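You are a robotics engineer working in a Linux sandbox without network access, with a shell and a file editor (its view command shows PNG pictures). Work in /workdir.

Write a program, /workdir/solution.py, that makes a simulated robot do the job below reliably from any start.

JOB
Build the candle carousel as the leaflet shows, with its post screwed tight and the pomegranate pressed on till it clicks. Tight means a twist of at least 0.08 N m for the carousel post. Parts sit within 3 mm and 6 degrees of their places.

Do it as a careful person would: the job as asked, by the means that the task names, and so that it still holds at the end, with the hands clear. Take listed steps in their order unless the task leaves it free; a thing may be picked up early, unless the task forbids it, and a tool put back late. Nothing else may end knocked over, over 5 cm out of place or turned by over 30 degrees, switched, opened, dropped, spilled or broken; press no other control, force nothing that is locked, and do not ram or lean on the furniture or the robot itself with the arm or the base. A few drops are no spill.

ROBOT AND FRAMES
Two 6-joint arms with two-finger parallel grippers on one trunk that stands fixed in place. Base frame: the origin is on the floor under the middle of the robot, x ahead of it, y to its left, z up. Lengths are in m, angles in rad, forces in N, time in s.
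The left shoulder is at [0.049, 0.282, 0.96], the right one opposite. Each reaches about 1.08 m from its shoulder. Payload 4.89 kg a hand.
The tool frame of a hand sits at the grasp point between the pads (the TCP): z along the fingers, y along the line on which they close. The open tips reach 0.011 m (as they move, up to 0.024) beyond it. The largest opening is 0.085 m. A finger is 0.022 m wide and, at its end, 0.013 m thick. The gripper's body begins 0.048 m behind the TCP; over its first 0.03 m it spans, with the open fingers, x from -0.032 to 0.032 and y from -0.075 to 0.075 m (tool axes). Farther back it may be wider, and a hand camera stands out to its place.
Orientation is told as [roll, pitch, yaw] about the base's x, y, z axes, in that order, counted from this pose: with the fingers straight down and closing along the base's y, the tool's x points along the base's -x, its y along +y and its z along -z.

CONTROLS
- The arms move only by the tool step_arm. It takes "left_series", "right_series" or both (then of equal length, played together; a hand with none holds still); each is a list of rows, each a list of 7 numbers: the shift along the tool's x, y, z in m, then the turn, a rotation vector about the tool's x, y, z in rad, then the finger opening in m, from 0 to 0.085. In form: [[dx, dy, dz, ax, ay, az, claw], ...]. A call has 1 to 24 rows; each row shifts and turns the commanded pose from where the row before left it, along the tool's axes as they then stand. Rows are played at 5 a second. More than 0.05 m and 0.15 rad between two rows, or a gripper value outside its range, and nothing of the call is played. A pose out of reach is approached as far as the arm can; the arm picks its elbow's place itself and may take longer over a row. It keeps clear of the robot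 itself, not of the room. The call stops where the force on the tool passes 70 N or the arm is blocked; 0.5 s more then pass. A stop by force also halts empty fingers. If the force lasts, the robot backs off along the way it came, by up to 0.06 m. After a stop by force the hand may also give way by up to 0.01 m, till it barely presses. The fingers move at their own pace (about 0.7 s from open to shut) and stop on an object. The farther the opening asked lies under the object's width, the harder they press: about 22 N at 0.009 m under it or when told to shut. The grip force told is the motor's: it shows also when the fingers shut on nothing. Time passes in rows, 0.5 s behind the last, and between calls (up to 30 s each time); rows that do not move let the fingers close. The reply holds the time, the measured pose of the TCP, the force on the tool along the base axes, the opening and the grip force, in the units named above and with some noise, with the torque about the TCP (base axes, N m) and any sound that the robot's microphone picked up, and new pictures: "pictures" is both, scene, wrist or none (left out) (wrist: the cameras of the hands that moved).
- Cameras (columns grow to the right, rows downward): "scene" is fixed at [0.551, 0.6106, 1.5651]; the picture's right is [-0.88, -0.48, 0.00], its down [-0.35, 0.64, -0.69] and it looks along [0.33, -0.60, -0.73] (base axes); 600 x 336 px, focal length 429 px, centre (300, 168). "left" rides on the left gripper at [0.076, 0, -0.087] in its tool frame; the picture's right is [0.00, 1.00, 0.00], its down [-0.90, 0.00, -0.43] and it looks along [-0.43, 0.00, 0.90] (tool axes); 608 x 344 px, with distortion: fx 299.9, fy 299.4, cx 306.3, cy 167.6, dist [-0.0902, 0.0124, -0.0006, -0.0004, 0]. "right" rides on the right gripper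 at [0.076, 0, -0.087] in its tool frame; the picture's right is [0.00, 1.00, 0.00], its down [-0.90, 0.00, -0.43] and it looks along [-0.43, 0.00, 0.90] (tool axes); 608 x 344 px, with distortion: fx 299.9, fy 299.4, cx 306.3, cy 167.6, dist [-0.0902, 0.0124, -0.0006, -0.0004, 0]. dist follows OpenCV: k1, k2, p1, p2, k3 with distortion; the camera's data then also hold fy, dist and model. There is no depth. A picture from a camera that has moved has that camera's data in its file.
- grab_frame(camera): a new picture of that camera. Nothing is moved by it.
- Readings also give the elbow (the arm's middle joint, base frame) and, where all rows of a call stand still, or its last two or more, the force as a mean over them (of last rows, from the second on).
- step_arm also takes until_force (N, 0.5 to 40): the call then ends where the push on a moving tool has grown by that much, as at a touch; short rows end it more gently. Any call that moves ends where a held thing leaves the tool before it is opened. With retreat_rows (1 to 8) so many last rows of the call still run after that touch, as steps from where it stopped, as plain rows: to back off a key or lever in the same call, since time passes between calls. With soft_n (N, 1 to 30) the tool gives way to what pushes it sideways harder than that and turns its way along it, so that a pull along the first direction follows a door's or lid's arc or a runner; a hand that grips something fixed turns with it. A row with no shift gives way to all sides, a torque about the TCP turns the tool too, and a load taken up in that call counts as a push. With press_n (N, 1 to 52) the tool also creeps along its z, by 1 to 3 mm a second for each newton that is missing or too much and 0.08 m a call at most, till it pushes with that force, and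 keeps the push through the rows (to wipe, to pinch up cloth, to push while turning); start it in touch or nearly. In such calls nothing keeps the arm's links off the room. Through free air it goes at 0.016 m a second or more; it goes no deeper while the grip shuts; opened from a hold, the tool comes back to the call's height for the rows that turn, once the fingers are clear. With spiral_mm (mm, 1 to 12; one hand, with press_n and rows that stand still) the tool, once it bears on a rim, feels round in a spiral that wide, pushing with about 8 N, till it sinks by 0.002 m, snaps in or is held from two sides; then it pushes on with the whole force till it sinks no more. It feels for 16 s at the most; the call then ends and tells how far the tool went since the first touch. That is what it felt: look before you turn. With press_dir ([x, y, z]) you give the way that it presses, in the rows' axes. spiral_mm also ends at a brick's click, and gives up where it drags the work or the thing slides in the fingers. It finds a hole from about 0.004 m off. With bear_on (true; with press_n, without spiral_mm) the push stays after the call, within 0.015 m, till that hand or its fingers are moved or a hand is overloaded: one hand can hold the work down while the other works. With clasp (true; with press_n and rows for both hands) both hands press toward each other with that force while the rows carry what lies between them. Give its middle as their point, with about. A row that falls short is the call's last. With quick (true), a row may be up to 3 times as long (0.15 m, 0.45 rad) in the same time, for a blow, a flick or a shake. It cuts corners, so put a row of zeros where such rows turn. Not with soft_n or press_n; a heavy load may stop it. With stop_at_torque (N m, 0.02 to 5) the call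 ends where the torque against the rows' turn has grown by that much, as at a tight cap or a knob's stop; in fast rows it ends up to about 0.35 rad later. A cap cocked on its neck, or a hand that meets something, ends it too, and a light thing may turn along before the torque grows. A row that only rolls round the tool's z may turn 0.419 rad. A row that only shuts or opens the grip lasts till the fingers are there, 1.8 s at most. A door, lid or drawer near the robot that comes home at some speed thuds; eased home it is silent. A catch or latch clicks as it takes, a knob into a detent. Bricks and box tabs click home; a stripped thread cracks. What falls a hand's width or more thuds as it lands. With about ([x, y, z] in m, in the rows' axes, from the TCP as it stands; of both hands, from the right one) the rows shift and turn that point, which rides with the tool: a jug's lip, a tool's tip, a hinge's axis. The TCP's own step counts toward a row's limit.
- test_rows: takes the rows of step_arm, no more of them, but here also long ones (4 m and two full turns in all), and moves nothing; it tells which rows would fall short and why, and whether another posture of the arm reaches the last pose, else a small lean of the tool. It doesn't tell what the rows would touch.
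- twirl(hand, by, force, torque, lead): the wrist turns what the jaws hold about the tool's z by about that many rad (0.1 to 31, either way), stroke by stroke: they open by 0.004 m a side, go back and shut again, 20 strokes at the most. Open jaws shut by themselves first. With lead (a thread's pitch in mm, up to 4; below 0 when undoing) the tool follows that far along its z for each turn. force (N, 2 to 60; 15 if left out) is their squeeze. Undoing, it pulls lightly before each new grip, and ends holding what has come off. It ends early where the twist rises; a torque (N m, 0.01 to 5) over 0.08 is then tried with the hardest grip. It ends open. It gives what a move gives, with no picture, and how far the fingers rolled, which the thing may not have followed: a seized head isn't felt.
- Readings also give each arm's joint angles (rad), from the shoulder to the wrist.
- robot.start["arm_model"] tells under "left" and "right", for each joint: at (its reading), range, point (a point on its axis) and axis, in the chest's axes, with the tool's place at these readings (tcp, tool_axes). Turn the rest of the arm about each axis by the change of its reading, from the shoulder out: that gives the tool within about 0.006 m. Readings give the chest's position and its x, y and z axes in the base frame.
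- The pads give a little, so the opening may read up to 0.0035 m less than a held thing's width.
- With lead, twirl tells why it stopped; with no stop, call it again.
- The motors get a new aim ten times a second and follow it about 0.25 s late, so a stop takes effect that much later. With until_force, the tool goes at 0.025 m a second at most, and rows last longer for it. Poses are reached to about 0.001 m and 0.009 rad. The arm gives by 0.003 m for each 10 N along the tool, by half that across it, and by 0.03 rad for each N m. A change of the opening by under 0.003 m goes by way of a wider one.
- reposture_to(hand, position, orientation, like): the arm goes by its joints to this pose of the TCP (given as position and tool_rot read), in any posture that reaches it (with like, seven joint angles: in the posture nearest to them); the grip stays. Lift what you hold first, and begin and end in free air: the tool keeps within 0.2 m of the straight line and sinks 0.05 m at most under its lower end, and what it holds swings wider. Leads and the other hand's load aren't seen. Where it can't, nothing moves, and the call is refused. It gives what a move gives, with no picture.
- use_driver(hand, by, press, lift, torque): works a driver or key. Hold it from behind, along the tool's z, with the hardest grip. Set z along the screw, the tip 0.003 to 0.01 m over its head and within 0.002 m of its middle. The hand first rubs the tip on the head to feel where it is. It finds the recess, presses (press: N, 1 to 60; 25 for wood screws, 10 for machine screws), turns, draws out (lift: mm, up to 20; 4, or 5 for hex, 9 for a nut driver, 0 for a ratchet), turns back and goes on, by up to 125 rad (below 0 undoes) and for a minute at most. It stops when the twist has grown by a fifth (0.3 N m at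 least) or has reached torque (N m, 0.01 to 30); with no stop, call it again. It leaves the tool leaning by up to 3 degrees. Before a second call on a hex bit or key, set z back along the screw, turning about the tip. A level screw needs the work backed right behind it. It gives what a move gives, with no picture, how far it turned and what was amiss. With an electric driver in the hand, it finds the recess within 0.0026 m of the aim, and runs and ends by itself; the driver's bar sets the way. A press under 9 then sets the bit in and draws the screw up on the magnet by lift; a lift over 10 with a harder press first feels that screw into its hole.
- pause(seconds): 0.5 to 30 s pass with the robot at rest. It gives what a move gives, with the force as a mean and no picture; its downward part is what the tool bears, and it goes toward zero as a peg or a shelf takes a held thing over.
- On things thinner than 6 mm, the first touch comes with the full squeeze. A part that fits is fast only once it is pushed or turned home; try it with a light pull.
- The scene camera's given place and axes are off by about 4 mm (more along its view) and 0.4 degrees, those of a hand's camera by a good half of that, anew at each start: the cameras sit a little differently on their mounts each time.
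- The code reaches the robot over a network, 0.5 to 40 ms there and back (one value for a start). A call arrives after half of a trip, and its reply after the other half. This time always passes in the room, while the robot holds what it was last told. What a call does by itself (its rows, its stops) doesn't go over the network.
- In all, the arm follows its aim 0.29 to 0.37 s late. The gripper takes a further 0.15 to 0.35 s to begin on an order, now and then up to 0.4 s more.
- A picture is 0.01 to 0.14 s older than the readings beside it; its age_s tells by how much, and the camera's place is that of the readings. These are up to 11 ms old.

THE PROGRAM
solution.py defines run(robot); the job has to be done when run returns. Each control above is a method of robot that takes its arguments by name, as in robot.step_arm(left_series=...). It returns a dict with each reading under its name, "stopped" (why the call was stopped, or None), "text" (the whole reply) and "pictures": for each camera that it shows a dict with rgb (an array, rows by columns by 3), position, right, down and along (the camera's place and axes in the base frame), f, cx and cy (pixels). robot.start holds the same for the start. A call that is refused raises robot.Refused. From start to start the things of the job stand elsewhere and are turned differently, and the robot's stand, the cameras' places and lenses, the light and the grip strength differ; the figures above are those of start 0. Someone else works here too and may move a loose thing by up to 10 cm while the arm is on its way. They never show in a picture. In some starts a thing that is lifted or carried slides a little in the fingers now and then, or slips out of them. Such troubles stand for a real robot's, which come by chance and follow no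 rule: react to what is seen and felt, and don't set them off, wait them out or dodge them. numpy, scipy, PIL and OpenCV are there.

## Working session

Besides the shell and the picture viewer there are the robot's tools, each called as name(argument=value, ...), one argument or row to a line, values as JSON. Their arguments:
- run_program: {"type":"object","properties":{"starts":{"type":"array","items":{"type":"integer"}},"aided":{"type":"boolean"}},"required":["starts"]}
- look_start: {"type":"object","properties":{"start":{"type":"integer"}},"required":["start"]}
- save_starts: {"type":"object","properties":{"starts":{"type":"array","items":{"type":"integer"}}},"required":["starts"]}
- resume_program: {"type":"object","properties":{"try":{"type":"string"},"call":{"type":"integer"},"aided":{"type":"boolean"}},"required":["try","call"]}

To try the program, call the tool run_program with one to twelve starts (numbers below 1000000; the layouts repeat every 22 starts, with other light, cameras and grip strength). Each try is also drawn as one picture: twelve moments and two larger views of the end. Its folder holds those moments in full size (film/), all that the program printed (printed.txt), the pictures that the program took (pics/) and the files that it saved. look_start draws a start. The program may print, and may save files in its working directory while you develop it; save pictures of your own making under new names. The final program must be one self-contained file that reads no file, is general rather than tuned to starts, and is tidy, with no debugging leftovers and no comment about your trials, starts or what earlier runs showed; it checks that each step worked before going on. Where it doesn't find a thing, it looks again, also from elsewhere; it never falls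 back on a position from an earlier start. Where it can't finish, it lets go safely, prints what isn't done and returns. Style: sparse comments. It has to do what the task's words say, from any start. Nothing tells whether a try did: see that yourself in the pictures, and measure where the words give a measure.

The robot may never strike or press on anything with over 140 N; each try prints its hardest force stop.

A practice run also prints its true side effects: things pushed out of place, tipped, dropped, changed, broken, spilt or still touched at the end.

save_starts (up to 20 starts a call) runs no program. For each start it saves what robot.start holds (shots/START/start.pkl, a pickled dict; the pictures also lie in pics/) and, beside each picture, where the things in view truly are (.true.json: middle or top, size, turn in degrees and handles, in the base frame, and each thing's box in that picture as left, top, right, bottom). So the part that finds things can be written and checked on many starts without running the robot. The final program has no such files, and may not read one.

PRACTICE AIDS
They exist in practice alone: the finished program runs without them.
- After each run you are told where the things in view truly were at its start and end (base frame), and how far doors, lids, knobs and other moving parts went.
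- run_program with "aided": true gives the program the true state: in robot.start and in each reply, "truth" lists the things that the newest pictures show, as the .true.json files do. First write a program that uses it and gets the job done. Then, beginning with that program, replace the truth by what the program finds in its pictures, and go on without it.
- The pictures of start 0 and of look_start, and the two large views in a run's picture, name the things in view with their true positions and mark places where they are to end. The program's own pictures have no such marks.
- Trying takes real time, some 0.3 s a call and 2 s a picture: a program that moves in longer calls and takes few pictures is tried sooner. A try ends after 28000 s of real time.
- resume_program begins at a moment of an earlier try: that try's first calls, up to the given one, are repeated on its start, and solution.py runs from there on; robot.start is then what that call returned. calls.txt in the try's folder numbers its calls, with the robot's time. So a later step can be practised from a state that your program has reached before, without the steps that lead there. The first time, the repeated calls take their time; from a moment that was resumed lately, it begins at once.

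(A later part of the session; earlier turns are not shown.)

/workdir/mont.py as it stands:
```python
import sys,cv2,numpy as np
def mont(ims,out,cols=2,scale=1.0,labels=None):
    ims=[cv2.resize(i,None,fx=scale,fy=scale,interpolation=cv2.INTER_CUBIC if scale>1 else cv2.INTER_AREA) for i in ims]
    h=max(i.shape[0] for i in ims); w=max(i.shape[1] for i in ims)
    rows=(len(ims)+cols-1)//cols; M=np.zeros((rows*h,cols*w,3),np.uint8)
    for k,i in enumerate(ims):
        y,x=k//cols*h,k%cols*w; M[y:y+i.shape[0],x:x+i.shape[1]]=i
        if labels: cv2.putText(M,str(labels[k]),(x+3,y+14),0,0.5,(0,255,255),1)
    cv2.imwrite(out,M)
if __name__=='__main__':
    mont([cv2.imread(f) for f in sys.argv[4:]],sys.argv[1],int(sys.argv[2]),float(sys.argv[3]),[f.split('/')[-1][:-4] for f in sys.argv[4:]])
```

```bash
cd /workdir; cat src/f_arm.py src/g_plan.py src/h_grips.py
```

```text
# ---------------------------------------------------------------- arms

UPPER_ARM, FOREARM, OFFSET, WRIST, TOOL = 0.425, 0.392, 0.134, 0.1, 0.242
LINK_RADIUS = 0.058
DOWN = np.diag([-1.0, 1.0, -1.0])


def heading(angle):
    return np.stack([np.cos(angle), np.sin(angle), 0 * angle], -1)


class Trouble(Exception):
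    """A step didn't go as planned; the text says what was seen or felt."""


class Arm:
    def __init__(self, robot, hand, readings):
        self.robot, self.hand, self.readings = robot, hand, readings
        self.side = 1 if hand == "left" else -1
        chest = pose(readings["chest position"], np.array(readings["chest axes"]).T)
        self.base = apply(chest, readings["arm_model"][hand]["point"][0])
        self.rest = pose(self.base + (0.38, -self.side * OFFSET, 0.12), DOWN)
        self.aim = self.T
        self.claw = OPEN
        self.camera = CAMERA
        self.held = None
        self.busy = True
        self.heard = ""

    @property
    def T(self):
        R = Rotation.from_euler("xyz", self.readings[self.hand + "_tool_rot"]).as_matrix()
        return pose(self.readings[self.hand + "_position"], R @ DOWN)

    @property
    def width(self):
        return self.readings[self.hand + "_gripper_width"]

    @property
    def force(self):
        return np.array(self.readings[self.hand + "_contact_force"])

    def joints(self, T):
        """Joint angles for tool poses, and their room to the limits (below 0: out of reach, from 1: ample)."""
        x, z = T[..., :3, 0], T[..., :3, 2]
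        wrist = T[..., :3, 3] - TOOL * z - self.base
        swing = np.arctan2(wrist[..., 1], wrist[..., 0]) + self.side * np.arcsin(
            OFFSET / np.maximum(np.hypot(wrist[..., 0], wrist[..., 1]), OFFSET))
        u, v = heading(swing), heading(swing + np.pi / 2)
        a = unit(np.cross(z, v))
        ahead, up = dot(wrist - WRIST * a, u), (wrist - WRIST * a)[..., 2]
        reach = np.hypot(ahead, up)
        elbow = np.arccos(np.clip((reach ** 2 - UPPER_ARM ** 2 - FOREARM ** 2) / (2 * UPPER_ARM * FOREARM), -1, 1))
        shoulder = np.arctan2(ahead, up) - np.arctan2(FOREARM * np.sin(elbow), UPPER_ARM + FOREARM * np.cos(elbow))
        pitch, lean = np.arctan2(-a[..., 2], dot(a, u)), np.arcsin(np.clip(dot(z, v), -1, 1))
        roll = np.arctan2(dot(x, np.cross(z, a)), -dot(x, a))
        room = np.min([(0.808 - reach) / 0.03, (reach - 0.22) / 0.05, (3.0 - np.abs(roll)) / 0.25,
                       (1.2 - np.abs(lean)) / 0.3, (1.5 - np.abs(pitch)) / 0.3], axis=0)
        return np.stack([swing, shoulder, elbow, pitch, lean, roll], -1), room

    def skeleton(self, q):
        """Tool poses for joint angles, with the centres of balls that fill forearm and wrist."""
        swing, shoulder, elbow, pitch, lean, roll = np.moveaxis(q[..., None], -2, 0)
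        u, v = heading(swing[..., 0]), heading(swing[..., 0] + np.pi / 2)
        bend = self.base + UPPER_ARM * (np.sin(shoulder) * u + np.cos(shoulder) * Z)
        end = bend + FOREARM * (np.sin(shoulder + elbow) * u + np.cos(shoulder + elbow) * Z)
        a = np.cos(pitch) * u - np.sin(pitch) * Z
        z = np.cos(lean) * np.cross(v, a) + np.sin(lean) * v
        x = np.sin(roll) * np.cross(z, a) - np.cos(roll) * a
        inner = end - self.side * OFFSET * v
        wrist = inner + WRIST * a
        balls = [*np.linspace(bend, end, 7), (end + inner) / 2, inner, (inner + wrist) / 2, wrist]
        return pose(wrist + TOOL * z, np.stack([x, np.cross(z, x), z], -1)), np.stack(balls, -2)

    def note(self, reply):
        self.readings.update(reply)
        self.heard += "".join(line for line in reply["text"].splitlines() if line.startswith("heard"))
        return reply

    def play(self, poses, picture=False, **options):
        """Plays one row for each pose; tells why it was stopped, or None."""
        steps = inv(np.array([self.aim, *poses[:-1]])) @ np.array(poses)
        rows = [[*map(float, step[:3, 3]), *map(float, rotvec(step[:3, :3])), float(self.claw)] for step in steps]
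        self.busy = True
        for first in range(0, len(rows), 24):
            if picture and first + 24 >= len(rows):
                options["pictures"] = "wrist"
            reply = self.note(self.robot.step_arm(**{self.hand + "_series": rows[first:first + 24]}, **options))
            if reply["stopped"]:
                self.aim = self.on_path([self.aim, *poses])
                return reply["stopped"]
        self.aim = poses[-1]
        return None

    def on_path(self, path):
        """After a stop the commanded pose lies on the path, as far along as the tool got."""
        fine = np.vstack([blend(a, b, np.linspace(0, 1, 40)) for a, b in zip(path, path[1:])])
        nearest = fine[np.linalg.norm(fine[:, :3, 3] - self.T[:3, 3], axis=1).argmin()]
        return nearest if np.less(gap(nearest, self.T), (0.003, 0.02)).all() else self.T

    def line(self, T, step=0.02, start=None):
        start = self.aim if start is None else start
        distance, angle = gap(start, T)
        count = int(max(distance / step, angle / 0.1)) + 1
        return list(blend(start, T, np.arange(1, count + 1) / count))

    def go(self, poses, picture=False, **options):
        stopped = self.play(poses, picture, **options)
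        distance, angle = gap(self.T, self.aim)
        if stopped or distance > 0.008 or angle > 0.05:
            self.aim = self.aim if stopped else self.T
            raise Trouble(f"the {self.hand} hand didn't get there: {stopped or 'it fell short'}")

    def settle(self, T, within, axis=Z, tip=0 * Z):
        """Eases down `axis` onto a pose till the point `tip` of the tool is on its line; tells whether it touched."""
        start = pose(0.003 * axis) @ T
        for _ in range(4):
            if self.touches(self.line(start, 0.005) + self.line(T, 0.0012, start), 3):
                return True
            if np.linalg.norm(np.cross(apply(self.T, tip) - apply(T, tip), axis)) < within:
                break
            self.aim = blend(self.aim, self.T, [0.5])[0]
        return False

    def touches(self, poses, force):
        """Moves till the push has grown by `force`; tells whether it did."""
        stopped = self.play(poses, until_force=force)
        if stopped and "as much as was asked" not in stopped:
            raise Trouble(stopped)
        return bool(stopped)

    def feel(self, shift, force, step=0.004):
        return self.touches(self.line(pose(shift) @ self.aim, step), force)

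    def set_claw(self, width):
        self.claw = float(np.clip(width, 0, OPEN))
        self.play([self.aim] * 2)

    def grips(self, width):
        return width - min(0.0045, width / 2) < self.width < width + 0.002

    def view(self):
        """The picture that came with the last move."""
        cover = [(gripper(round(self.width / MM)), self.T)]
        return View(self.readings["pictures"][self.hand], self.T @ self.camera, cover)

    def look(self, poses=()):
        last = poses[-1] if len(poses) else self.aim
        self.go([*poses, last, last], picture=True)
        return self.view()

    def calibrate(self, views):
        """Finds the camera's true seat from where its pictures show the open fingers."""
        bare = [copy.copy(view) for view in views]
        for view in bare:
            view.T, view.cover = CAMERA, []
        T, share, _ = fit(gripper(85.2, 5.1), np.eye(4), bare, (), spread(0.003, 0.003), (14, 10, 6, 3, 2, 2))
        if share > 0.6:
            camera = inv(T) @ CAMERA @ PAD_BIAS
            for view in views:
                view.T = view.T @ inv(self.camera) @ camera
            self.camera = camera

# ---------------------------------------------------------------- planning

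HOVER = 0.055


def raised(T, height):
    return pose(np.multiply.outer(height, Z)) @ T


def backed(T, distance):
    return T @ pose(np.multiply.outer(distance, -Z))


class Space:
    """The room round one arm as it is now, with some things left out."""

    def __init__(self, world, arm, other, other_pose, without=()):
        self.world, self.arm = world, arm
        clouds = [apply(t.T, t.kind.cloud) for t in world.things if t not in without and t.held is None]
        self.points = np.vstack([apply(world.board, FIXTURE_CLOUD), *clouds])
        self.tree = cKDTree(self.points)
        T, balls = other.skeleton(other.joints(other_pose)[0])
        self.other = np.vstack([balls, apply(T, np.outer((0, -0.08, -0.16), Z))])

    def room_gap(self, points):
        local = apply(inv(self.world.board), points)
        walls = np.minimum(BACK_WALL - local[..., 0], local[..., 1] - SIDE_WALL)
        return np.minimum(points[..., 2] - self.world.floor(points) - self.world.unknown_height, walls).min(-1)

    def clearance(self, T, claw, load=None, cap=0.02):
        """Free distance round hand, arm and load at each pose; below 0 where it touches or can't reach."""
        q, room = self.arm.joints(T)
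        least = np.full(len(T), -1.0)
        T, q = T[room > 0], q[room > 0]
        if len(T):
            hand, balls = gripper(round(claw / MM)), self.arm.skeleton(q)[1]
            gaps = [hand.clearance(T, self.points, cap), self.room_gap(apply(T, hand.corners)),
                    self.tree.query(balls, distance_upper_bound=0.1)[0].min(1) - LINK_RADIUS - 0.005,
                    self.room_gap(balls) - LINK_RADIUS]
            own = np.concatenate([balls, apply(T, np.outer((0, -0.08, -0.16), Z))], 1)
            gaps.append(np.linalg.norm(own[:, :, None] - self.other, axis=-1).min((1, 2)) - 0.19)
            if load:
                shape, inside = load
                gaps += [shape.clearance(T @ inside, self.points, cap), self.room_gap(apply(T @ inside, shape.corners))]
            least[room > 0] = np.min(gaps, axis=0)
        return least

    def leg(self, a, b, fine=1):
        """Poses along the straight way between two sets of joint angles."""
        T = self.arm.skeleton(np.linspace(a, b, 9))[0]
        steps = np.array([gap(A, B) for A, B in zip(T, T[1:])]) / (0.046, 0.14)
        return self.arm.skeleton(np.linspace(a, b, fine * (int(8 * steps.max()) + 1) + 1))[0][1:]

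    def route(self, goal, claw, load, margin):
        """Rows of poses from the arm's aim to the goal that keep a margin from everything, or None."""
        ends = np.array([self.arm.aim, goal])
        slack = self.clearance(ends, claw, load)
        inward = unit((self.arm.base - ends[:, :3, 3]) * (1, 1, 0))
        ways = []
        for T, direction in zip(ends, inward):
            shifts = [up * Z + back * direction for up in (0.04, 0.09, 0.15, 0.22, 0.29) for back in (0, 0.07, 0.16)
                      if T[2, 3] + up < 1.14]
            vias = pose([-0.06 * T[:3, 2], *shifts]) @ T
            vias = vias[self.clearance(vias, claw, load) > margin]
            ways.append([[], *[[q] for q in self.arm.joints(vias)[0]]])
        first, last = self.arm.joints(ends)[0]
        middles = [[]] + [[np.r_[(first[0] + last[0]) / 2, shoulder, elbow, 0, 0, (first[5] + last[5]) / 2]]
                          for shoulder, elbow in ((0.25, 1.55), (-0.2, 1.9))]
        chains = [np.array([first, *a, *m, *b, last]) for a in ways[0] for b in ways[1] for m in middles]
        pace = np.array([16, 16, 12, 7, 7, 7])
        known = {}

        def free(a, b):
            key = a.tobytes() + b.tobytes()
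            if key not in known:
                T = self.leg(a, b, 3)
                away = np.linalg.norm(T[:, None, :3, 3] - ends[:, :3, 3], axis=-1)
                need = np.minimum((np.minimum(slack, 0.8 * slack) - 0.001 + 0.25 * away).min(1), margin)
                known[key] = all((self.clearance(T[k::3], claw, load) > need[k::3]).all() for k in (2, 0, 1))
            return known[key]

        for chain in sorted(chains, key=lambda c: (np.linalg.norm(np.diff(c, axis=0) * pace, axis=1) + 1).sum()):
            if all(free(a, b) for a, b in zip(chain, chain[1:])):
                legs = [self.leg(a, b) for a, b in zip(chain, chain[1:])]
                return [T for leg in legs for T in (*leg, leg[-1])][:-1]
        return None

    def viewpoints(self, point, distance, cover, used=()):
        """Tool poses from which the hand's camera has a clear and new sight of a point, handiest first."""
        R = np.array([rot(yaw * Z) @ DOWN @ rot(pitch * Y) for yaw in circle(12) for pitch in (0.3, 0, -0.3, -0.6)])
        sight = R @ CAMERA[:3, :3] @ unit((0, -0.2, 1))
        T = pose(point - distance * sight - R @ CAMERA[:3, 3], R)
        q, room = self.arm.joints(T)
        cost = np.abs(q - self.arm.joints(self.arm.aim)[0]).max(1) + 3 * (1 + sight[:, 2]) - np.minimum(room, 1)
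        for k in np.argsort(cost):
            eye = point - distance * sight[k]
            if any(np.linalg.norm(eye - view.eye) < 0.3 * distance for view in used):
                continue
            if self.clearance(T[k:k + 1], self.arm.claw)[0] > 0.019 and not any(
                    shape.cast(apply(inv(P), eye), sight[k:k + 1] @ P[:3, :3])[0] < distance - 0.04 for shape, P in cover):
                yield T[k]


# ---------------------------------------------------------------- grips and seats

OVERHAND = rot(np.pi * X)


def grasp(point, R, width, depth=5, aside=0):
    """The tool's pose with the pads' ends `depth` beyond a point (all in mm)."""
    return pose(np.multiply(point, MM) - R @ (aside * MM, 0, fingertip(width * MM) - depth * MM), R)


class Grips:
    """The ways to take a part: the tool's pose in the part's frame before and after closing, and a cost."""

    def __init__(self, width, margin, ways):
        self.width, self.opening = width * MM, (width + 2 * margin) * MM
        self.before, self.after, self.cost = map(np.array, zip(*ways))


def round_grips(width, lowest, pitches):
    for pitch in np.radians(pitches):
        aside = -5 * np.sign(pitch) * (abs(pitch) > 0.3)
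        height = lowest + 5 * np.cos(pitch) + (11 - abs(aside)) * abs(np.sin(pitch))
        T = grasp((0, 0, height), OVERHAND @ rot(pitch * Y), width, aside=aside)
        yield T, T, 0.5 * pitch ** 2


def ball_grips():
    for pitch in np.radians(np.arange(-60, 61, 15)):
        T = grasp((0, 0, 33.7), OVERHAND @ rot(pitch * Y), 27, 8)
        yield T, T, 0.6 * (pitch + 0.3) ** 2


def post_grips():
    for pitch in np.radians(np.arange(-60, 61, 15)):
        depth = 14 if abs(pitch) < 0.6 else 5
        T = grasp((0, 0, 110), OVERHAND @ rot(pitch * Y), 16, depth)
        yield T, T, pitch ** 2 + 0.1 * (14 - depth)


def tab_grips():
    """Grips on a vane's tab; those that come askew right a lying vane as they close."""
    for x, pitch, flip in itertools.product((23, 30), np.radians((-30, -15, 0, 15, 30, 45)), (0, 1)):
        R = rot(flip * np.pi * Z) @ OVERHAND @ rot(pitch * Y)
        for z in range(8, 18):
            T = grasp((x, 0, z), R, 2.5)
            poses = backed(T, np.array([0, 0.006, 0.012, 0.03]))
            if gripper(15).clearance(poses, VANES.cloud, 0.002).min() > 0.0008:
                if apply(T, gripper(3).corners)[:, 2].min() > 0.003:
                    for skew in (0, 0.2, 0.4, 0.6):
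                        before = nudge(T, np.array([0, 0, 0.013]), np.array([0, 0, 0, skew, 0, 0]))
                        yield before, T, pitch ** 2 + 1.5 * flip + 0.03 * z + 6 * skew ** 2
                    break


POSTS.grips = Grips(16, 10, post_grips())
TEALIGHTS.grips = Grips(38, 7, round_grips(38, 6, (-30, -20, -10, 0, 10, 20, 30, 45, 60)))
HUBS.grips = Grips(55.5, 7, round_grips(55.5, 4, (-30, -15, 0, 15, 30, 45, 60)))
VANES.grips = Grips(2.5, 6.25, tab_grips())
FINIALS.grips = Grips(27, 7, ball_grips())


class Joint:
    """Where a sort of part sits on its base, how deep it goes in, and how much play it has at the mouth."""

    def __init__(self, base, seats, depth, play, push):
        self.base, self.seats, self.depth, self.play, self.push = base, seats, depth * MM, np.multiply(play, MM), push


POSTS.joint = Joint(FOOTS, pose([(0, 0, 0)]), 10.4, (1, 1), 8)
TEALIGHTS.joint = Joint(FOOTS, pose(RINGS), 4, (0.9, 0.9), 5)
HUBS.joint = Joint(POSTS, pose([0.125 * Z]), 31.4, (2, 2), 8)
VANES.joint = Joint(HUBS, pose(0.018 * Z, rot(circle(6)[:, None] * Z)), 12.8, (1.3, 0.6), 5)
FINIALS.joint = Joint(HUBS, pose([0.021 * Z]), 10.4, (2, 2), 10)


def spun(kind, T, count=24):
    """For each of a stack of poses, those that are as good for a part of this kind."""
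    return T[:, None] @ turn(circle(1 if kind is VANES else count)[:, None] * Z)


def rate(space, tools, paths, claw):
    """For each stack of equally good tool poses, the least cost of working at one, and that pose."""
    T = tools.reshape(-1, 4, 4)
    q, room = space.arm.joints(T)
    paths = [T, *paths(T)]
    room = np.min([space.arm.joints(P)[1] for P in paths], axis=0)
    least = np.where(room > 0.1, 0.015, 0)
    for P in paths:
        alive = least > 0.0015
        least[alive] = np.minimum(least[alive], space.clearance(P[alive], claw, cap=0.015))
    cost = 2 * (1 - np.minimum(room, 1)) ** 2 + 0.5 * (1 + T[:, 2, 2]) + 0.05 * np.abs(q[:, 5])
    cost = np.where(least > 0.0015, cost + 0.012 / np.maximum(least, 1e-4) - 0.8, np.inf).reshape(tools.shape[:-2])
    return cost.min(-1), np.take_along_axis(tools, cost.argmin(-1)[..., None, None, None], -3)[..., 0, :, :]


def way_out(kind, T):
    """The shift that frees a part from where it lies."""
    return {POSTS: 0.032, VANES: 0.016}.get(kind, 0.008) * T[:3, 2] if T[2, 2] > 0.98 else 0.008 * Z


def rate_picks(space, kind, T, which=slice(None)):
    """Costs and tool poses of taking a part with each grip."""
    def paths(tools):
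        lifted = pose(way_out(kind, T)) @ tools
        return backed(tools, 0.015), backed(tools, 0.035), backed(tools, HOVER), lifted, backed(lifted, 0.03)

    before, after = kind.grips.before[which], kind.grips.after[which]
    cost, tools = rate(space, spun(kind, T[None]) @ before[:, None], paths, kind.grips.opening)
    askew = np.abs(before - after).max((1, 2)) > 1e-6
    return np.where(askew & (T[2, 1] > -0.2), np.inf, cost + kind.grips.cost[which]), tools


def rate_places(space, kind, seats, holds):
    """Costs and tool poses, by hold and seat, of setting a part down; a hold is the tool in the part's frame."""
    def paths(tools):
        return raised(tools, kind.joint.depth), raised(tools, kind.joint.depth + 0.03), backed(tools, 0.02), backed(tools, HOVER)

    first, index = np.unique(holds.round(9), axis=0, return_index=True, return_inverse=True)[1:]
    cost, tools = rate(space, spun(kind, seats) @ holds[first, None, None], paths, kind.grips.width + 0.006)
    return cost[index.ravel()], tools[index.ravel()]


def seated(thing):
    """The pose of a thing that sits exactly in its seat, turned about its axis as it is now."""
    seat = thing.base.T @ thing.kind.joint.seats[thing.seat]
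    return seat if thing.kind is VANES else pose(seat[:3, 3], align(thing.T[:3, 2], seat[:3, 2]) @ thing.T[:3, :3])
```

```bash
cd /workdir; cat src/i_job.py
```

```text
# ---------------------------------------------------------------- the job

SURVEY = ((-0.07, 0.3), (0.15, 0.31), (0.15, 0.1), (-0.07, 0.1))
HOPS = ((0, 0), (0, 1), (0, -1), (1, 0), (-1, 0), (0, 2), (0, -2), (1, 1), (-1, -1), (1, -1), (-1, 1), (2, 0), (-2, 0))
THREAD = 0.004
TIGHT = 0.12
PATIENCE = 20


class NoWay(Trouble):
    """No free way leads there; nothing has moved."""


class Job:
    def __init__(self, robot):
        readings = dict(robot.start)
        self.arms = [Arm(robot, hand, readings) for hand in HANDS]
        self.world = World()

    # ---- getting about

    def other(self, arm):
        return self.arms[arm is self.arms[0]]

    def space(self, arm, *without, now=False):
        other = self.other(arm)
        return Space(self.world, arm, other, other.T if now else other.rest, without)

    def way(self, arm, goals):
        space = self.space(arm, now=True)
        load = arm.held and (arm.held.shape, arm.held.held)
        for margin, goal in itertools.product((0.018, 0.008, 0.003), goals):
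            rows = space.route(goal, arm.claw, load, margin)
            if rows:
                return rows
        raise NoWay(f"no free way for the {arm.hand} hand")

    def park(self, arm):
        if arm.busy:
            arm.go(self.way(arm, [arm.rest]))
            arm.busy = False

    def travel(self, arm, goals):
        """Goes to the first goal that can be reached and gives the picture from there."""
        self.park(self.other(arm))
        return arm.look(self.way(arm, goals))

    def inspect(self, point, distance, used=(), arms=None):
        """A picture of a point from a place not used yet, or None."""
        arms = arms or sorted(self.arms, key=lambda a: np.linalg.norm(a.base - point) - 0.1 * a.busy)
        for arm in arms:
            sights = list(itertools.islice(self.space(arm).viewpoints(point, distance, self.world.cover()[1:], used), 5))
            try:
                if sights and not any(a.held for a in self.arms):
                    return self.travel(arm, sights)
            except NoWay:
                pass
        return None

    # ---- finding the parts

    def survey(self):
        world, views = self.world, [arm.view() for arm in self.arms]
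        for arm, view in zip(self.arms, views):
            arm.calibrate([view])
        if not world.find_board(views):
            raise Trouble("the mat wasn't found")
        world.find_leaflet(views)
        for arm, first in zip(self.arms[::-1], views[::-1]):
            own = [self.inspect(apply(world.board, (x, y * arm.side, 0)), 0.36, arms=[arm]) for x, y in SURVEY]
            own = [view for view in own if view]
            arm.calibrate([first, *own])
            views += own
        world.find_board(views[2:])
        world.find_leaflet(views)
        world.admit(world.test(POSTS, world.board @ pose(0.11 * X), views[2:]))
        world.search_all(views)
        world.unknown_height = 0.0

    def look_around(self, near):
        """Looks for the missing parts, first at unexplained patches and near a point, then all over the desk."""
        world, views = self.world, []
        spots = apply(world.board, grid((0.1, -0.08, 0), (0.2, 0.45), 0.17).reshape(-1, 3))
        spots = [near, near, *sorted(spots, key=lambda spot: np.linalg.norm(spot - near))]
        while spots and world.lacking():
            hints = [hint for hint in world.hints if sum(np.linalg.norm(hint - v.aimed) < 0.04 for v in views) < 2]
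            point = hints[0] if hints else spots.pop(0)
            view = self.inspect(point, 0.22 if hints else 0.32, views)
            world.hints = hints[view is None:]
            if view:
                view.aimed = point
                views.append(view)
                world.search_all(views[-2:], blanks=len(views) > 2)

    # ---- taking a part

    def free_seats(self, kind):
        taken = [thing.seat for thing in self.world.all(kind) if thing.base]
        return [k for k in range(len(kind.joint.seats)) if k not in taken]

    def options(self, thing, T):
        """The ways of bringing a part from pose T to a seat, as (cost, arm, grip, tool pose), cheapest first."""
        kind, base, found = thing.kind, self.world.all(thing.kind.joint.base)[0], []
        seats = base.T @ kind.joint.seats[self.free_seats(kind)]
        for arm in self.arms:
            cost, tools = rate_picks(self.space(arm, thing), kind, T)
            which = np.flatnonzero(cost < np.inf)
            if len(which):
                cost[which] += rate_places(self.space(arm, thing, base), kind, seats, kind.grips.after[which])[0].min(1)
                found += [(cost[k] + thing.failures.get((arm.hand, k), 0) - 0.2 * arm.busy, arm, k, tools[k])
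                          for k in which if cost[k] < np.inf]
        return sorted(found, key=itemgetter(0))

    def fetch(self, kind):
        """Takes the loose part that most risks being shut in by the others."""
        world, foot = self.world, self.world.all(FOOTS)[0]
        loose = sorted((t for t in world.all(kind) if not t.base), key=lambda t: np.linalg.norm(t.centre - foot.centre))
        for thing in loose:
            for _, arm, grip, tool in self.options(thing, thing.T)[:8]:
                try:
                    return self.take(arm, thing, grip, tool)
                except NoWay:
                    thing.failures[arm.hand, grip] = thing.failures.get((arm.hand, grip), 0) + 3
        raise Trouble(f"no grip suits a {kind.name}")

    def take(self, arm, thing, grip, tool):
        kind, grips = thing.kind, thing.kind.grips
        arm.claw = grips.opening
        before = thing.T
        if not self.world.update(self.travel(arm, [backed(tool, HOVER)]), thing):
            print(f"things near a {kind.name} aren't where they were")
            return
        thing.failures[arm.hand, grip] = thing.failures.get((arm.hand, grip), 0) + 1
        tool = min((spun(kind, thing.T[None], 360)[0] @ grips.before[grip]), key=lambda T: gap(T, tool)[1])
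        touched = arm.touches(arm.line(backed(tool, 0.03), 0.005), 4) or arm.settle(tool, 0.0008, -tool[:3, 2])
        if touched and gap(arm.T, tool)[0] > 0.002:
            arm.go(arm.line(backed(arm.aim, HOVER)))
            raise Trouble(f"the fingers met something on their way to a {kind.name}")
        arm.set_claw(grips.width - 0.01)
        if not arm.grips(grips.width):
            width = arm.width
            arm.set_claw(grips.opening)
            arm.go(arm.line(backed(arm.aim, HOVER)))
            raise Trouble(f"the fingers closed to {width / MM:.1f} mm on a {kind.name}")
        error = inv(arm.T) @ tool
        thing.held = pose(error[:3, 3] * (1, 0, 1), rot(rotvec(error[:3, :3]) * Y)) @ inv(grips.after[grip])
        arm.held = thing
        if arm.feel(way_out(kind, thing.T), 12):
            self.let_go(arm)
            raise Trouble(f"a {kind.name} is stuck")
        arm.go(arm.line(backed(arm.aim, 0.03)))

    def let_go(self, arm):
        """Opens the fingers a little and draws them back; gives the picture from there."""
        thing = arm.held
        thing.T, thing.held, arm.held = arm.T @ thing.held, None, None
        arm.set_claw(thing.kind.grips.width + 0.006)
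        return arm.look(arm.line(backed(arm.aim, HOVER), 0.012))

    # ---- putting it in its place

    def sight_load(self, arm, view):
        """Measures how the part sits in the fingers, which let it slide and swing in their plane only."""
        thing, axes = arm.held, arm.T[:3, :3]
        kind, start = thing.kind, arm.T @ thing.held
        sway = 0.03 if kind is FINIALS else 0.002
        loose = spread((0.004, 0.0004, 0.003), (sway, 0.15, sway), axes)

        def attempt(T, doubt, favour=1.0):
            T, share, count = fit(thing.shape, T, [view], (), doubt, (10, 6, 4, 2.5, 2, 2))
            return favour * share * count, T, share

        tried = [attempt(start, loose)]
        if kind is not VANES:
            tried.append(attempt(start, spread((0.002, 0.0004, 1e-5), 1e-5, axes), 1.25))
        if max(tried, key=itemgetter(0))[2] < 0.8 * kind.par:
            tried.append(attempt(climb(kind, start[None], [view], loose), loose, 0.9))
        _, thing.T, share = max(tried, key=itemgetter(0))
        thing.held = inv(arm.T) @ thing.T
        return share

    def sight_base(self, base, view):
        start = seated(base) if base.base else base.T
        doubt = spread((0.003, 0.003, 1e-4), (0.002, 0.002, 0.08)) if base.kind is HUBS else LEVEL
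        T, share, count = fit(base.shape, start, [view], self.world.cover(base), doubt, (7, 5, 3, 2, 2))
        if share > 0.5 * base.kind.par:
            self.world.move(base, T)
        return share

    def best_seat(self, arm):
        thing = arm.held
        kind, base, free = thing.kind, self.world.all(thing.kind.joint.base)[0], self.free_seats(thing.kind)
        cost, tools = rate_places(self.space(arm, base), kind, base.T @ kind.joint.seats[free], inv(thing.held)[None])
        if cost.min() == np.inf:
            raise Trouble(f"the {kind.name} can't be put in as it is held")
        return free[cost.argmin()], tools[0, cost.argmin()]

    def deliver(self, arm):
        thing, world = arm.held, self.world
        kind, joint, base = thing.kind, thing.kind.joint, world.all(thing.kind.joint.base)[0]
        seat, tool = self.best_seat(arm)

        def home():
            poses = spun(kind, base.T[None] @ joint.seats[seat], 360)[0] @ inv(thing.held)
            return min(poses, key=lambda T: gap(T, tool)[1])

        over = raised(tool, joint.depth + 0.03)
        aside = np.array([over @ pose(s * 0.05 * Y) for s in (1, -1, 0)])
        free = self.space(arm).clearance(aside, arm.claw, (thing.shape, thing.held)) > (0.012, 0.012, 0)
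        view = self.travel(arm, aside[free])
        self.sight_load(arm, view)
        self.sight_base(base, view)
        if gap(home(), tool)[0] > 0.006 or gap(home(), tool)[1] > 0.06:
            return
        self.sight_load(arm, arm.look(arm.line(raised(home(), joint.depth + 0.03))))
        if not self.insert(arm, home(), base.T @ joint.seats[seat]):
            arm.go(arm.line(raised(arm.aim, 0.03)))
            raise Trouble(f"the {kind.name} didn't go in")
        thing.base, thing.seat, thing.fast = base, seat, kind is not POSTS
        self.verify(thing, self.let_go(arm))

    def insert(self, arm, home, seat):
        """Lowers the held part into its seat; where it lands on the rim, it is lifted and tried a little aside."""
        thing, kind, joint = arm.held, arm.held.kind, arm.held.kind.joint
        tip = apply(thing.held, (0.018, 0, -0.0128) if kind is VANES else (0, 0, 0))
        hops, felt, arm.heard = list(HOPS), False, ""

        def height():
            return apply(arm.T, tip)[2] - apply(home, tip)[2]

        while hops:
            above = pose(seat[:3, :2] @ (hops.pop(0) * joint.play)) @ raised(home, joint.depth + 0.002)
            if not arm.settle(above, 0.00035, Z, tip):
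                arm.feel(-0.0055 * Z, 2, 0.001)
            if height() < joint.depth - 0.0012 or kind is FINIALS:
                arm.feel(-(height() + 0.002 + 0.0003 * joint.push) * Z, joint.push, 0.0015)
            if "snap" in arm.heard if kind is FINIALS else height() < 0.0018 + THREAD * (kind is POSTS):
                return True
            if height() > joint.depth + 0.0012 and not felt:
                # The rim tells the one thing that the camera can't: how far away the part is.
                ray = apply(arm.T, tip) - apply(arm.T, arm.camera[:3, 3])
                shift = ray / ray[2] * (joint.depth - height())
                thing.held, home = inv(arm.T) @ pose(shift) @ arm.T @ thing.held, pose(-shift) @ home
                hops, felt = list(HOPS), True
            arm.go(arm.line(raised(arm.aim, joint.depth + 0.004 - height()), 0.004))
        return False

    def verify(self, thing, view):
        """Checks that a part sits in its seat, from a second place too if in doubt; if not, it counts as loose."""
        kind, views = thing.kind, [view]
        while views[-1]:
            T, share, _ = fit(thing.shape, thing.T, views, self.world.cover(thing), spread(0.001, 0.03))
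            seat = raised(thing.base.T @ kind.joint.seats[thing.seat], THREAD * (not thing.fast))
            if share > 0.5 * kind.par and offset(kind, T, seat) < (0.007 if kind is VANES else 0.0025):
                thing.T = T
                return
            views.append(self.inspect(thing.centre, 0.2, views) if len(views) < 2 else None)
        thing.base = thing.seat = None
        self.world.refit(thing, views[:-1])
        raise Trouble(f"a {kind.name} doesn't sit in its place")

    def screw(self, post):
        foot, width = post.base, POSTS.grips.width
        arm = min(self.arms, key=lambda a: (not a.busy, np.linalg.norm(a.base - foot.centre)))
        tools = pose(foot.T[:3, 3] + (0.124 + THREAD) * Z, rot(circle(24)[:, None] * Z) @ DOWN)
        tool = tools[np.abs(arm.joints(tools)[0][:, 5]).argmin()]
        arm.claw = POSTS.grips.opening
        self.sight_base(foot, self.travel(arm, [backed(tool, HOVER)]))
        tool[:2, 3] = foot.T[:2, 3]
        if arm.touches(arm.line(backed(tool, 0.03), 0.005), 4) or arm.settle(tool, 0.0004):
            arm.go(arm.line(backed(arm.aim, HOVER)))
            raise Trouble("the fingers met something on their way to the post")
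        for _ in range(5):
            reply = arm.note(arm.robot.twirl(hand=arm.hand, by=12.0, force=15.0, torque=TIGHT, lead=1.0))
            if reply["stopped"]:
                break
        arm.aim = arm.T
        arm.set_claw(POSTS.grips.opening)
        view = arm.look(arm.line(backed(arm.aim, HOVER), 0.012))
        if "torque asked for" not in (reply["stopped"] or ""):
            raise Trouble(f"the post isn't tight: {reply['stopped']}")
        self.sight_base(foot, view)
        post.T, post.fast = foot.T, True
        self.verify(post, view)

    # ---- the whole

    def step(self):
        """Does the next thing that is due; tells whether anything was."""
        world = self.world
        for arm in self.arms:
            if arm.held and not arm.grips(arm.held.kind.grips.width):
                print(f"a {arm.held.kind.name} slipped out of the fingers")
                self.last_seen = arm.T[:3, 3] * (1, 1, 0) + world.board[2, 3] * Z
                world.things.remove(arm.held)
                arm.held = None
            if arm.held:
                self.deliver(arm)
                return True
        if world.lacking():
            self.look_around(self.last_seen if hasattr(self, "last_seen") else world.board[:3, 3])
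        for kind in STEPS:
            for thing in world.all(kind):
                if thing.base and not thing.fast:
                    self.screw(thing)
                    return True
            if self.free_seats(kind):
                self.fetch(kind)
                return True
        return False

    def build(self):
        self.survey()
        troubles = 0
        while troubles < PATIENCE:
            try:
                if not self.step():
                    break
            except Trouble as trouble:
                print(trouble)
                troubles += 1
        for arm in self.arms:
            self.park(arm)


def run(robot):
    Job(robot).build()
```

```bash
cd /workdir; cat ex/dev.py; cat ex/show.py; ls runs | tail -5; ls runs/017*; 
```

```text
import sys,pickle,glob,time,json,os
os.environ.setdefault('OPENBLAS_NUM_THREADS','1')
sys.path.insert(0,'/workdir')
for _f in sorted(glob.glob('/workdir/src/[a-y]_*.py')): exec(compile(open(_f).read(),_f,'exec'))
from mont import mont
np.set_printoptions(precision=3,suppress=True,linewidth=170)
def given(pic):
    u,_,v=np.linalg.svd(np.array([pic[k] for k in ("right","down","along")]).T); return pose(pic["position"],u@v)
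def toolpose(read,h): return pose(read[h+'_position'],Rotation.from_euler('xyz',read[h+'_tool_rot']).as_matrix()@np.diag([-1.,1,-1]))
def dots(im,view,shape,T,zoom=1,org=(0,0),cover=(),reach=2,size=16,step=3.0):
    m=match_edges(view,shape,T,reach,cover,0,step)
    if m:
        P=view.project(apply(T,m['points'])); r=misfit(m,apply(T,m['points']))
        for p,w,e in zip(P,m['weight'],r):
            cv2.circle(im,tuple((((p-org+0.5)*zoom-0.5)*16).round().astype(int)),size,(255,0,0) if w<0.15 else (0,255,255) if abs(e)>0.6 else (0,255,0),-1,cv2.LINE_AA,4)
def full(view,zoom=1): return cv2.resize(view.rgb[...,::-1].astype(np.uint8),None,fx=zoom,fy=zoom,interpolation=cv2.INTER_CUBIC)
def draw(view,shape,T,size=170,zoom=3,cover=(),reach=2):
    c=view.project(apply(T,shape.centre)); org=(c-size/2).round()
    im=cv2.resize(cv2.getRectSubPix(view.rgb[...,::-1].astype(np.uint8),(size,size),tuple(org+(size-1)/2)),None,fx=zoom,fy=zoom,interpolation=cv2.INTER_CUBIC)
    dots(im,view,shape,T,zoom,org,cover,reach); return im
def wire(im,view,shape,T,zoom=1,col=(0,255,0)):
    o=apply(inv(T),view.eye); e,t=shape.outline(o,0.003); a,b=shape.corners[e.T]; P=apply(T,a+t*(b-a))
    P=P[((P-view.eye)@view.T[:3,2])>0.01]
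    for p in view.project(P):
        if abs(p).max()<2000: cv2.circle(im,tuple(((p+0.5)*zoom).astype(int)),1,col,-1)
def padmount(pics):
    V=[View(p,CAMERA) for p in pics]
    T,q,n=fit(gripper(85.2,5.1),np.eye(4),V,(),spread(0.003,0.003),(14,10,6,3,2,2))
    return inv(T)@CAMERA@PAD_BIAS,q
def load(run):
    L=pickle.load(open(f'/workdir/runs/{run}/log.pkl','rb')); return L
KINDS={k.name:k for k in (FOOTS,*STEPS,LEAFLETS)}
def state(run,n=None):
    ns=sorted(int(f.split('state')[-1][:-4]) for f in glob.glob(f'/workdir/runs/{run}/state*.pkl'))
    k=max([m for m in ns if n is None or m<=n] or ns[:1]); return pickle.load(open(f'/workdir/runs/{run}/state{k}.pkl','rb'))
def getview(run,n):
    e=pickle.load(open(f'/workdir/runs/{run}/view{n}.pkl','rb')); h=e['cam']; T=toolpose(e['read'],h)
    cam=[a for a in state(run)['arms'] if a['hand']==h][0]['camera']
    v=View(e['pic'],T@cam,[(gripper(round(e['read'][h+'_gripper_width']/MM)),T)]); v.tool=T; v.hand=h; v.n=n; return v
def events(run): return pickle.load(open(f'/workdir/runs/{run}/events.pkl','rb'))
def getworld(run,n):
    S=state(run,n); W=World(); W.__dict__.update(S['world']); W.things=[]
    for d in S['world']['things']:
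        t=Thing(KINDS[d['kind']],d['T']); t.__dict__.update({k:v for k,v in d.items() if k not in('kind','shape')}); W.things.append(t)
    for t in W.things: t.base=None if t.base is None else W.things[t.base]
    return W
def diff(A,B,axes=np.eye(4)):
    return 'mm %s deg %s'%(np.round((B[:3,3]-A[:3,3])@axes[:3,:3]*1000,1),np.round(np.degrees(rotvec(B[:3,:3]@A[:3,:3].T)@axes[:3,:3]),1))
# show.py run:call[:kind[:size]] ...  overlays of the fits made at those calls
from dev import *
ims=[]
for a in sys.argv[1:]:
    p=a.split(':'); run,n=p[0],int(p[1]); v=getview(run,n)
    if len(p)==2:
        im=full(v,1.3)
        if os.path.exists(f'/workdir/runs/{run}/events.pkl'):
          for e in events(run):
            if e[0]==n: dots(im,v,KINDS[e[2]].shape,e[4][0],1.3,size=14)
        ims.append(im); continue
    e=[e for e in events(run) if e[0]==n and e[2].startswith(p[2])][-1]; size=int(p[3]) if len(p)>3 else 130
    ims.append(draw(v,KINDS[e[2]].shape,e[4][0],size,520/size))
mont(ims,'/workdir/v.png',2 if ims[0].shape[1]>600 else 3,labels=sys.argv[1:])
world5.pkl
world6.pkl
world7.pkl
world8.pkl
world9.pkl
runs/017_start0:
calls.txt
events.pkl
film
film.png
moves.txt
notes.txt
pics
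printed.txt
solution.py
state10.pkl
state105.pkl
state115.pkl
state125.pkl
state133.pkl
state141.pkl
state149.pkl
state158.pkl
state164.pkl
state17.pkl
state253.pkl
state321.pkl
state42.pkl
state53.pkl
state61.pkl
state68.pkl
state77.pkl
state85.pkl
state93.pkl
view10.pkl
view105.pkl
view107.pkl
view11.pkl
view116.pkl
view117.pkl
view125.pkl
view127.pkl
view134.pkl
view135.pkl
view141.pkl
view142.pkl
view151.pkl
view159.pkl
view165.pkl
view166.pkl
view18.pkl
view19.pkl
view2.pkl
view254.pkl
view255.pkl
view3.pkl
view4.pkl
view42.pkl
view43.pkl
view5.pkl
view53.pkl
view55.pkl
view62.pkl
view63.pkl
view68.pkl
view7.pkl
view70.pkl
view78.pkl
view79.pkl
view8.pkl
view85.pkl
view86.pkl
view9.pkl
view94.pkl
view95.pkl

runs/017_start10:
calls.txt
events.pkl
film
film.png
moves.txt
notes.txt
pics
printed.txt
solution.py
state10.pkl
state105.pkl
state115.pkl
state121.pkl
state122.pkl
state16.pkl
state187.pkl
state23.pkl
state257.pkl
state322.pkl
state34.pkl
state389.pkl
state42.pkl
state49.pkl
state57.pkl
state67.pkl
state74.pkl
state81.pkl
state89.pkl
state99.pkl
view10.pkl
view100.pkl
view106.pkl
view107.pkl
view11.pkl
view115.pkl
view116.pkl
view122.pkl
view123.pkl
view124.pkl
view17.pkl
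view18.pkl
view188.pkl
view189.pkl
view2.pkl
view23.pkl
view24.pkl
view258.pkl
view259.pkl
view3.pkl
view323.pkl
view324.pkl
view34.pkl
view36.pkl
view4.pkl
view43.pkl
view44.pkl
view49.pkl
view5.pkl
view51.pkl
view58.pkl
view59.pkl
view67.pkl
view68.pkl
view7.pkl
view75.pkl
view76.pkl
view8.pkl
view81.pkl
view83.pkl
view9.pkl
view90.pkl
view91.pkl
view99.pkl

runs/017_start16:
calls.txt
events.pkl
film
film.png
moves.txt
notes.txt
pics
printed.txt
solution.py
state10.pkl
state103.pkl
state113.pkl
state120.pkl
state133.pkl
state142.pkl
state153.pkl
state154.pkl
state160.pkl
state161.pkl
state168.pkl
state177.pkl
state178.pkl
state18.pkl
state185.pkl
state195.pkl
state206.pkl
state215.pkl
state223.pkl
state233.pkl
state242.pkl
state243.pkl
state262.pkl
state270.pkl
state277.pkl
state278.pkl
state28.pkl
state37.pkl
state43.pkl
state50.pkl
state56.pkl
state64.pkl
state71.pkl
state80.pkl
state87.pkl
state97.pkl
view10.pkl
view104.pkl
view105.pkl
view113.pkl
view114.pkl
view12.pkl
view122.pkl
view123.pkl
view131.pkl
view133.pkl
view134.pkl
view144.pkl
view145.pkl
view153.pkl
view154.pkl
view155.pkl
view161.pkl
view162.pkl
view163.pkl
view168.pkl
view170.pkl
view178.pkl
view179.pkl
view180.pkl
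view185.pkl
view188.pkl
view19.pkl
view197.pkl
view198.pkl
view2.pkl
view20.pkl
view206.pkl
view208.pkl
view216.pkl
view217.pkl
view224.pkl
view225.pkl
view233.pkl
view235.pkl
view243.pkl
view244.pkl
view245.pkl
view262.pkl
view264.pkl
view271.pkl
view272.pkl
view277.pkl
view28.pkl
view29.pkl
view3.pkl
view37.pkl
view38.pkl
view4.pkl
view44.pkl
view45.pkl
view5.pkl
view50.pkl
view51.pkl
view57.pkl
view58.pkl
view64.pkl
view65.pkl
view7.pkl
view72.pkl
view73.pkl
view8.pkl
view80.pkl
view82.pkl
view88.pkl
view89.pkl
view9.pkl
view97.pkl
view98.pkl

runs/017_start21:
calls.txt
events.pkl
film
film.png
moves.txt
notes.txt
pics
printed.txt
solution.py
state10.pkl
state16.pkl
state17.pkl
state29.pkl
state30.pkl
state41.pkl
state42.pkl
view10.pkl
view11.pkl
view17.pkl
view18.pkl
view19.pkl
view2.pkl
view27.pkl
view29.pkl
view3.pkl
view30.pkl
view31.pkl
view32.pkl
view33.pkl
view34.pkl
view35.pkl
view36.pkl
view37.pkl
view38.pkl
view39.pkl
view4.pkl
view40.pkl
view41.pkl
view5.pkl
view7.pkl
view8.pkl
view9.pkl
```

```bash
cd /workdir; grep -n -i -E "hub|vane" runs/017_start0/notes.txt | cut -c1-130 | sed 's/  */ /g'; cd ex; python show.py 017_start0:141:hub:150 017_start0:165:hub:150 017_start0:254:hub:150 017_start10:115:hub:150 017_start10:123:hub:150 017_start16:144:hub:150
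```

```text
39:[125] take hub [0.908 0.068 0.748] tilt 0 left grip 1 pitch -15 skew 0.0
40:[127] refit hub True offset 0.4
44:[139] insert hub True calls 4 end mm [ 0.4 -0.1 0.5] deg [-0.1 -0.3 -0.1]
45:[141] verify hub share 0.50 n 88 mm [0.3 0.3 0.1] deg [ 0.5 -0.4 75. ]
46:[141] take vane [0.709 0.122 0.748] tilt 27 left grip 39 pitch 0 skew 0.6
47:[142] refit vane True offset 1.3
48:[149] PRINT the fingers closed to 5.5 mm on a vane
49:[149] take vane [0.708 0.122 0.748] tilt 26 right grip 39 pitch 0 skew 0.6
50:[151] refit vane True offset 3.5
51:[158] PRINT the fingers closed to 5.1 mm on a vane
52:[158] take vane [0.71 0.121 0.747] tilt 26 right grip 38 pitch 0 skew 0.4
53:[159] refit vane True offset 3.9
55:[165] base hub 0.44 mm [ 0.2 0.5 -0.1] deg [-0. -0.6 1.6]
57:[252] insert vane False calls 86 end mm [-1.7 -0.2 17.8] deg [-0. -0.2 0.2]
58:[253] PRINT the vane didn't go in
60:[254] base hub 0.42 mm [ 0.5 -0. 0. ] deg [-0. -0. 1.2]
62:[319] insert vane False calls 64 end mm [-2.8 0.3 16.4] deg [ 0.2 -0. 0.1]
63:[320] PRINT the vane didn't go in
```

View /workdir/v.png

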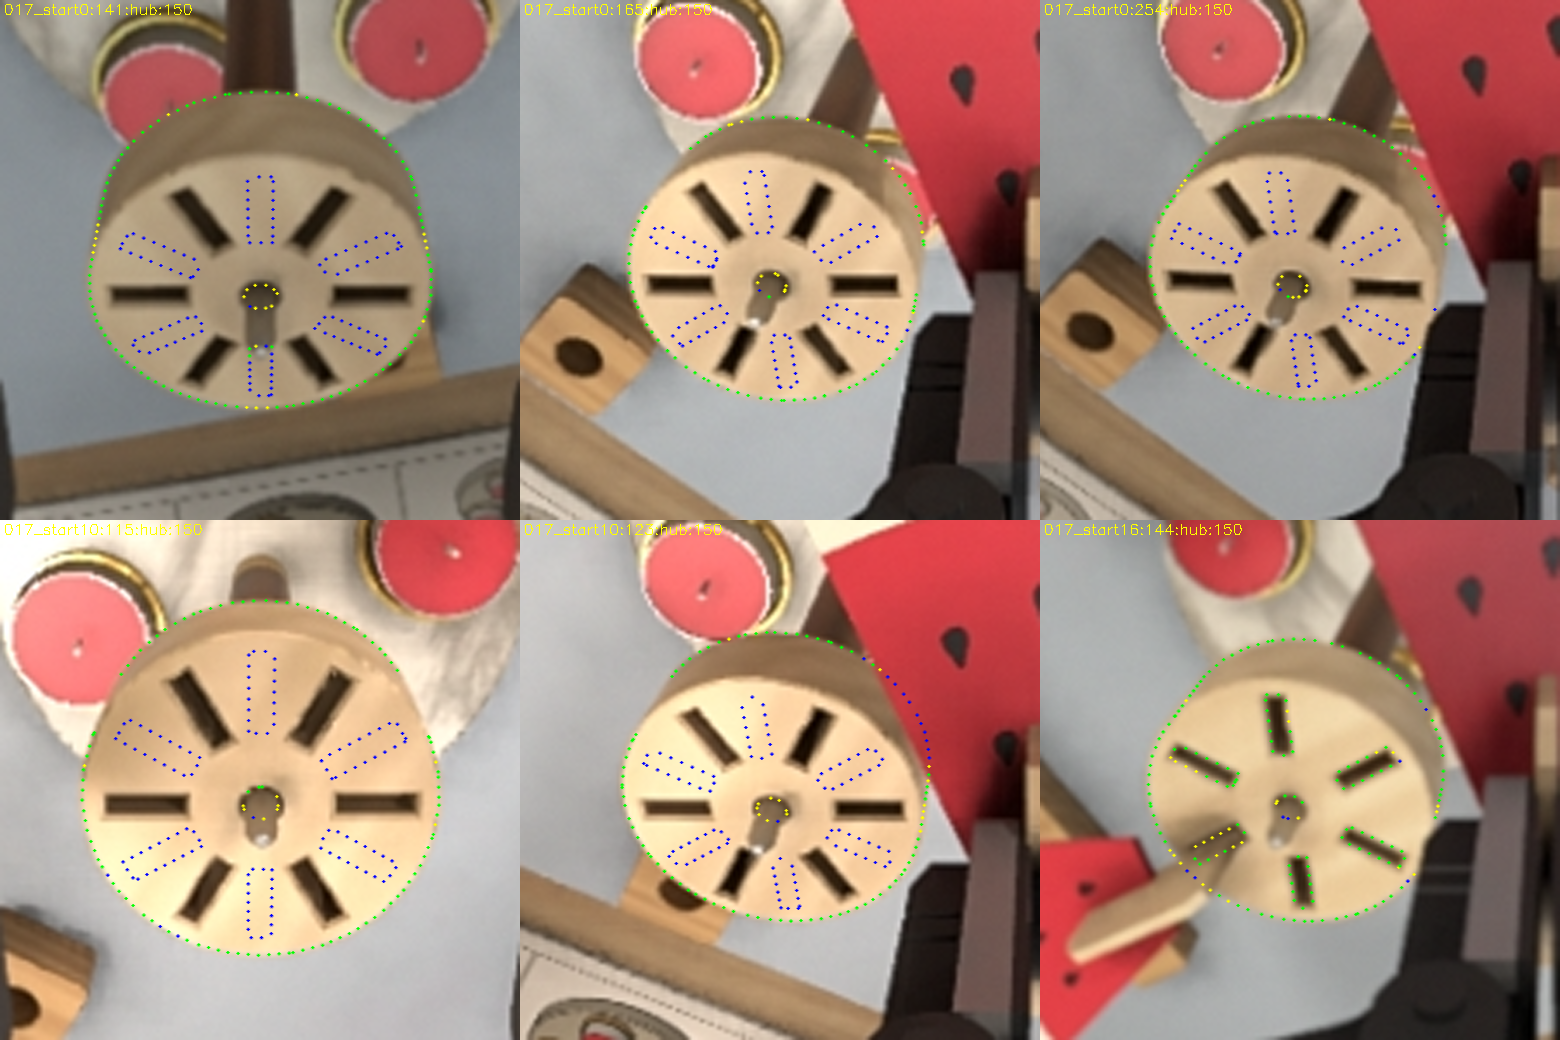

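```bash
cd /workdir; cat runs/017_start16/printed.txt | cut -c1-400 | tail -30; grep -E "verify|insert|take" runs/017_start16/notes.txt | cut -c1-130 | sed 's/  */ /g' | tail -32; ls runs/017_start16/film; cat truth.py
```

```text
[133] a vane doesn't sit in its place
[154] things near a vane aren't where they were
[215] the right hand didn't get there: stopped in row 2 (right hand): the held thing left the tool; the commanded pose is now the measured one
[215] a vane slipped out of the fingers
[278] cpu 83 s, time 741.2
[95] insert tealight True calls 6 end mm [ 0.2 -0. 0.5] deg [-0.2 0.3 -0.3]
[97] verify tealight share 0.98 n 109 mm [0.5 0.2 0.4] deg [-0.2 -0.3 14.6]
[97] take hub [0.893 0.016 0.748] tilt 0 left grip 1 pitch -15 skew 0.0
[111] insert hub True calls 6 end mm [-1.1 -1.3 -1.7] deg [-0.5 0.1 -0.1]
[113] verify hub share 0.95 n 158 mm [-0.6 -0.8 -1.3] deg [-0.5 0.4 60.1]
[113] take vane [ 0.694 -0.191 0.749] tilt 28 left grip 45 pitch 15 skew 0.2
[129] insert vane True calls 6 end mm [ 0.4 -0. 0.2] deg [-0.1 -0.4 0.1]
[131] verify vane share 0.93 n 237 mm [-0.2 -0.4 1.8] deg [-1.8 6.3 -0. ]
[133] verify vane share 0.91 n 451 mm [-0.1 -0.3 1.3] deg [-1.5 6.1 -0.1]
[133] take vane [0.72 0.081 0.754] tilt 6 right grip 36 pitch 0 skew 0.0
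[151] insert vane True calls 6 end mm [-0. 0. -0.] deg [-0.1 0. 0.2]
[153] verify vane share 0.90 n 254 mm [-0.6 -0.6 1.6] deg [-0.6 3.2 0.4]
[153] take vane [ 0.729 -0.122 0.901] tilt 6 right grip 36 pitch 0 skew 0.0
[154] take vane [ 0.732 -0.122 0.903] tilt 4 right grip 36 pitch 0 skew 0.0
[166] insert vane True calls 3 end mm [ 0.6 0.4 -0. ] deg [-0.1 -0. -0.2]
[168] verify vane share 0.86 n 245 mm [-0.2 -0.1 1.7] deg [-1.5 3. 0.6]
[168] take vane [ 0.633 -0.354 0.743] tilt 24 right grip 44 pitch 15 skew 0.0
[183] insert vane True calls 3 end mm [ 0.6 -0.2 1.2] deg [-0. 0. -0.3]
[185] verify vane share 0.94 n 237 mm [-0.5 -0.7 2.2] deg [-1.7 4.6 0.2]
[185] take vane [0.767 0.238 0.749] tilt 28 left grip 36 pitch 0 skew 0.0
[204] insert vane True calls 6 end mm [ 0.7 -0.2 -0. ] deg [0.1 0.1 0.3]
[206] verify vane share 0.90 n 253 mm [ 0.4 -0.8 1.4] deg [-1.6 3.2 0.1]
[206] take vane [ 0.77 -0.399 0.743] tilt 24 right grip 37 pitch 0 skew 0.2
[216] take vane [ 0.77 -0.4 0.744] tilt 26 right grip 37 pitch 0 skew 0.2
[231] insert vane True calls 6 end mm [0.9 0.1 0.6] deg [ 0.1 0. -0.1]
[233] verify vane share 0.86 n 237 mm [ 0.1 -0.2 1.7] deg [-1.1 3. 1.1]
[233] take vane [0.885 0.23 0.748] tilt 27 left grip 34 pitch 15 skew 0.4
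[260] insert vane True calls 15 end mm [-2.6 1.1 2.7] deg [ 0.2 0.3 -0.4]
[262] verify vane share 0.91 n 183 mm [-1.2 0.6 2. ] deg [-0.7 3.1 1. ]
[262] take pomegranate [ 1.038 -0.352 0.756] tilt 0 right grip 2 pitch -30 skew 0.0
[275] insert pomegranate True calls 3 end mm [ 0.1 0.5 -0.1] deg [-0.5 0.3 0.1]
[277] verify pomegranate share 0.76 n 54 mm [0.4 0.4 0.3] deg [-0.3 0.1 86.3]
00_0s.png
01_19s.png
02_63s.png
03_79s.png
04_183s.png
05_230s.png
06_301s.png
07_355s.png
08_444s.png
09_521s.png
10_642s.png
11_741s.png
import json,sys,pickle
def things(s):
    out=[]
    for c in ['scene','left','right']:
        for t in json.load(open(f'/workdir/shots/{s}/pics/000_{c}.true.json'))['things']:
            if not any(t['name']==o['name'] and t['centre']==o['centre'] for o in out): out.append(t)
    return sorted(out,key=lambda t:t['name'])
if __name__=='__main__':
  for s in map(int,sys.argv[1:]):
    st=pickle.load(open(f'/workdir/shots/{s}/start.pkl','rb'))
    print('START',s,st['left_position'],st['left_tool_rot'],st['right_position'],st['right_tool_rot'],st['chest position'])
    for t in things(s): print('  ',t['name'][:12],t['centre'],t['yaw'],t['tilt'],t['size'] if s==0 else '', {k:v for k,v in t.items() if k not in('name','centre','yaw','tilt','size','box','foot_top_z')} or '')
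```

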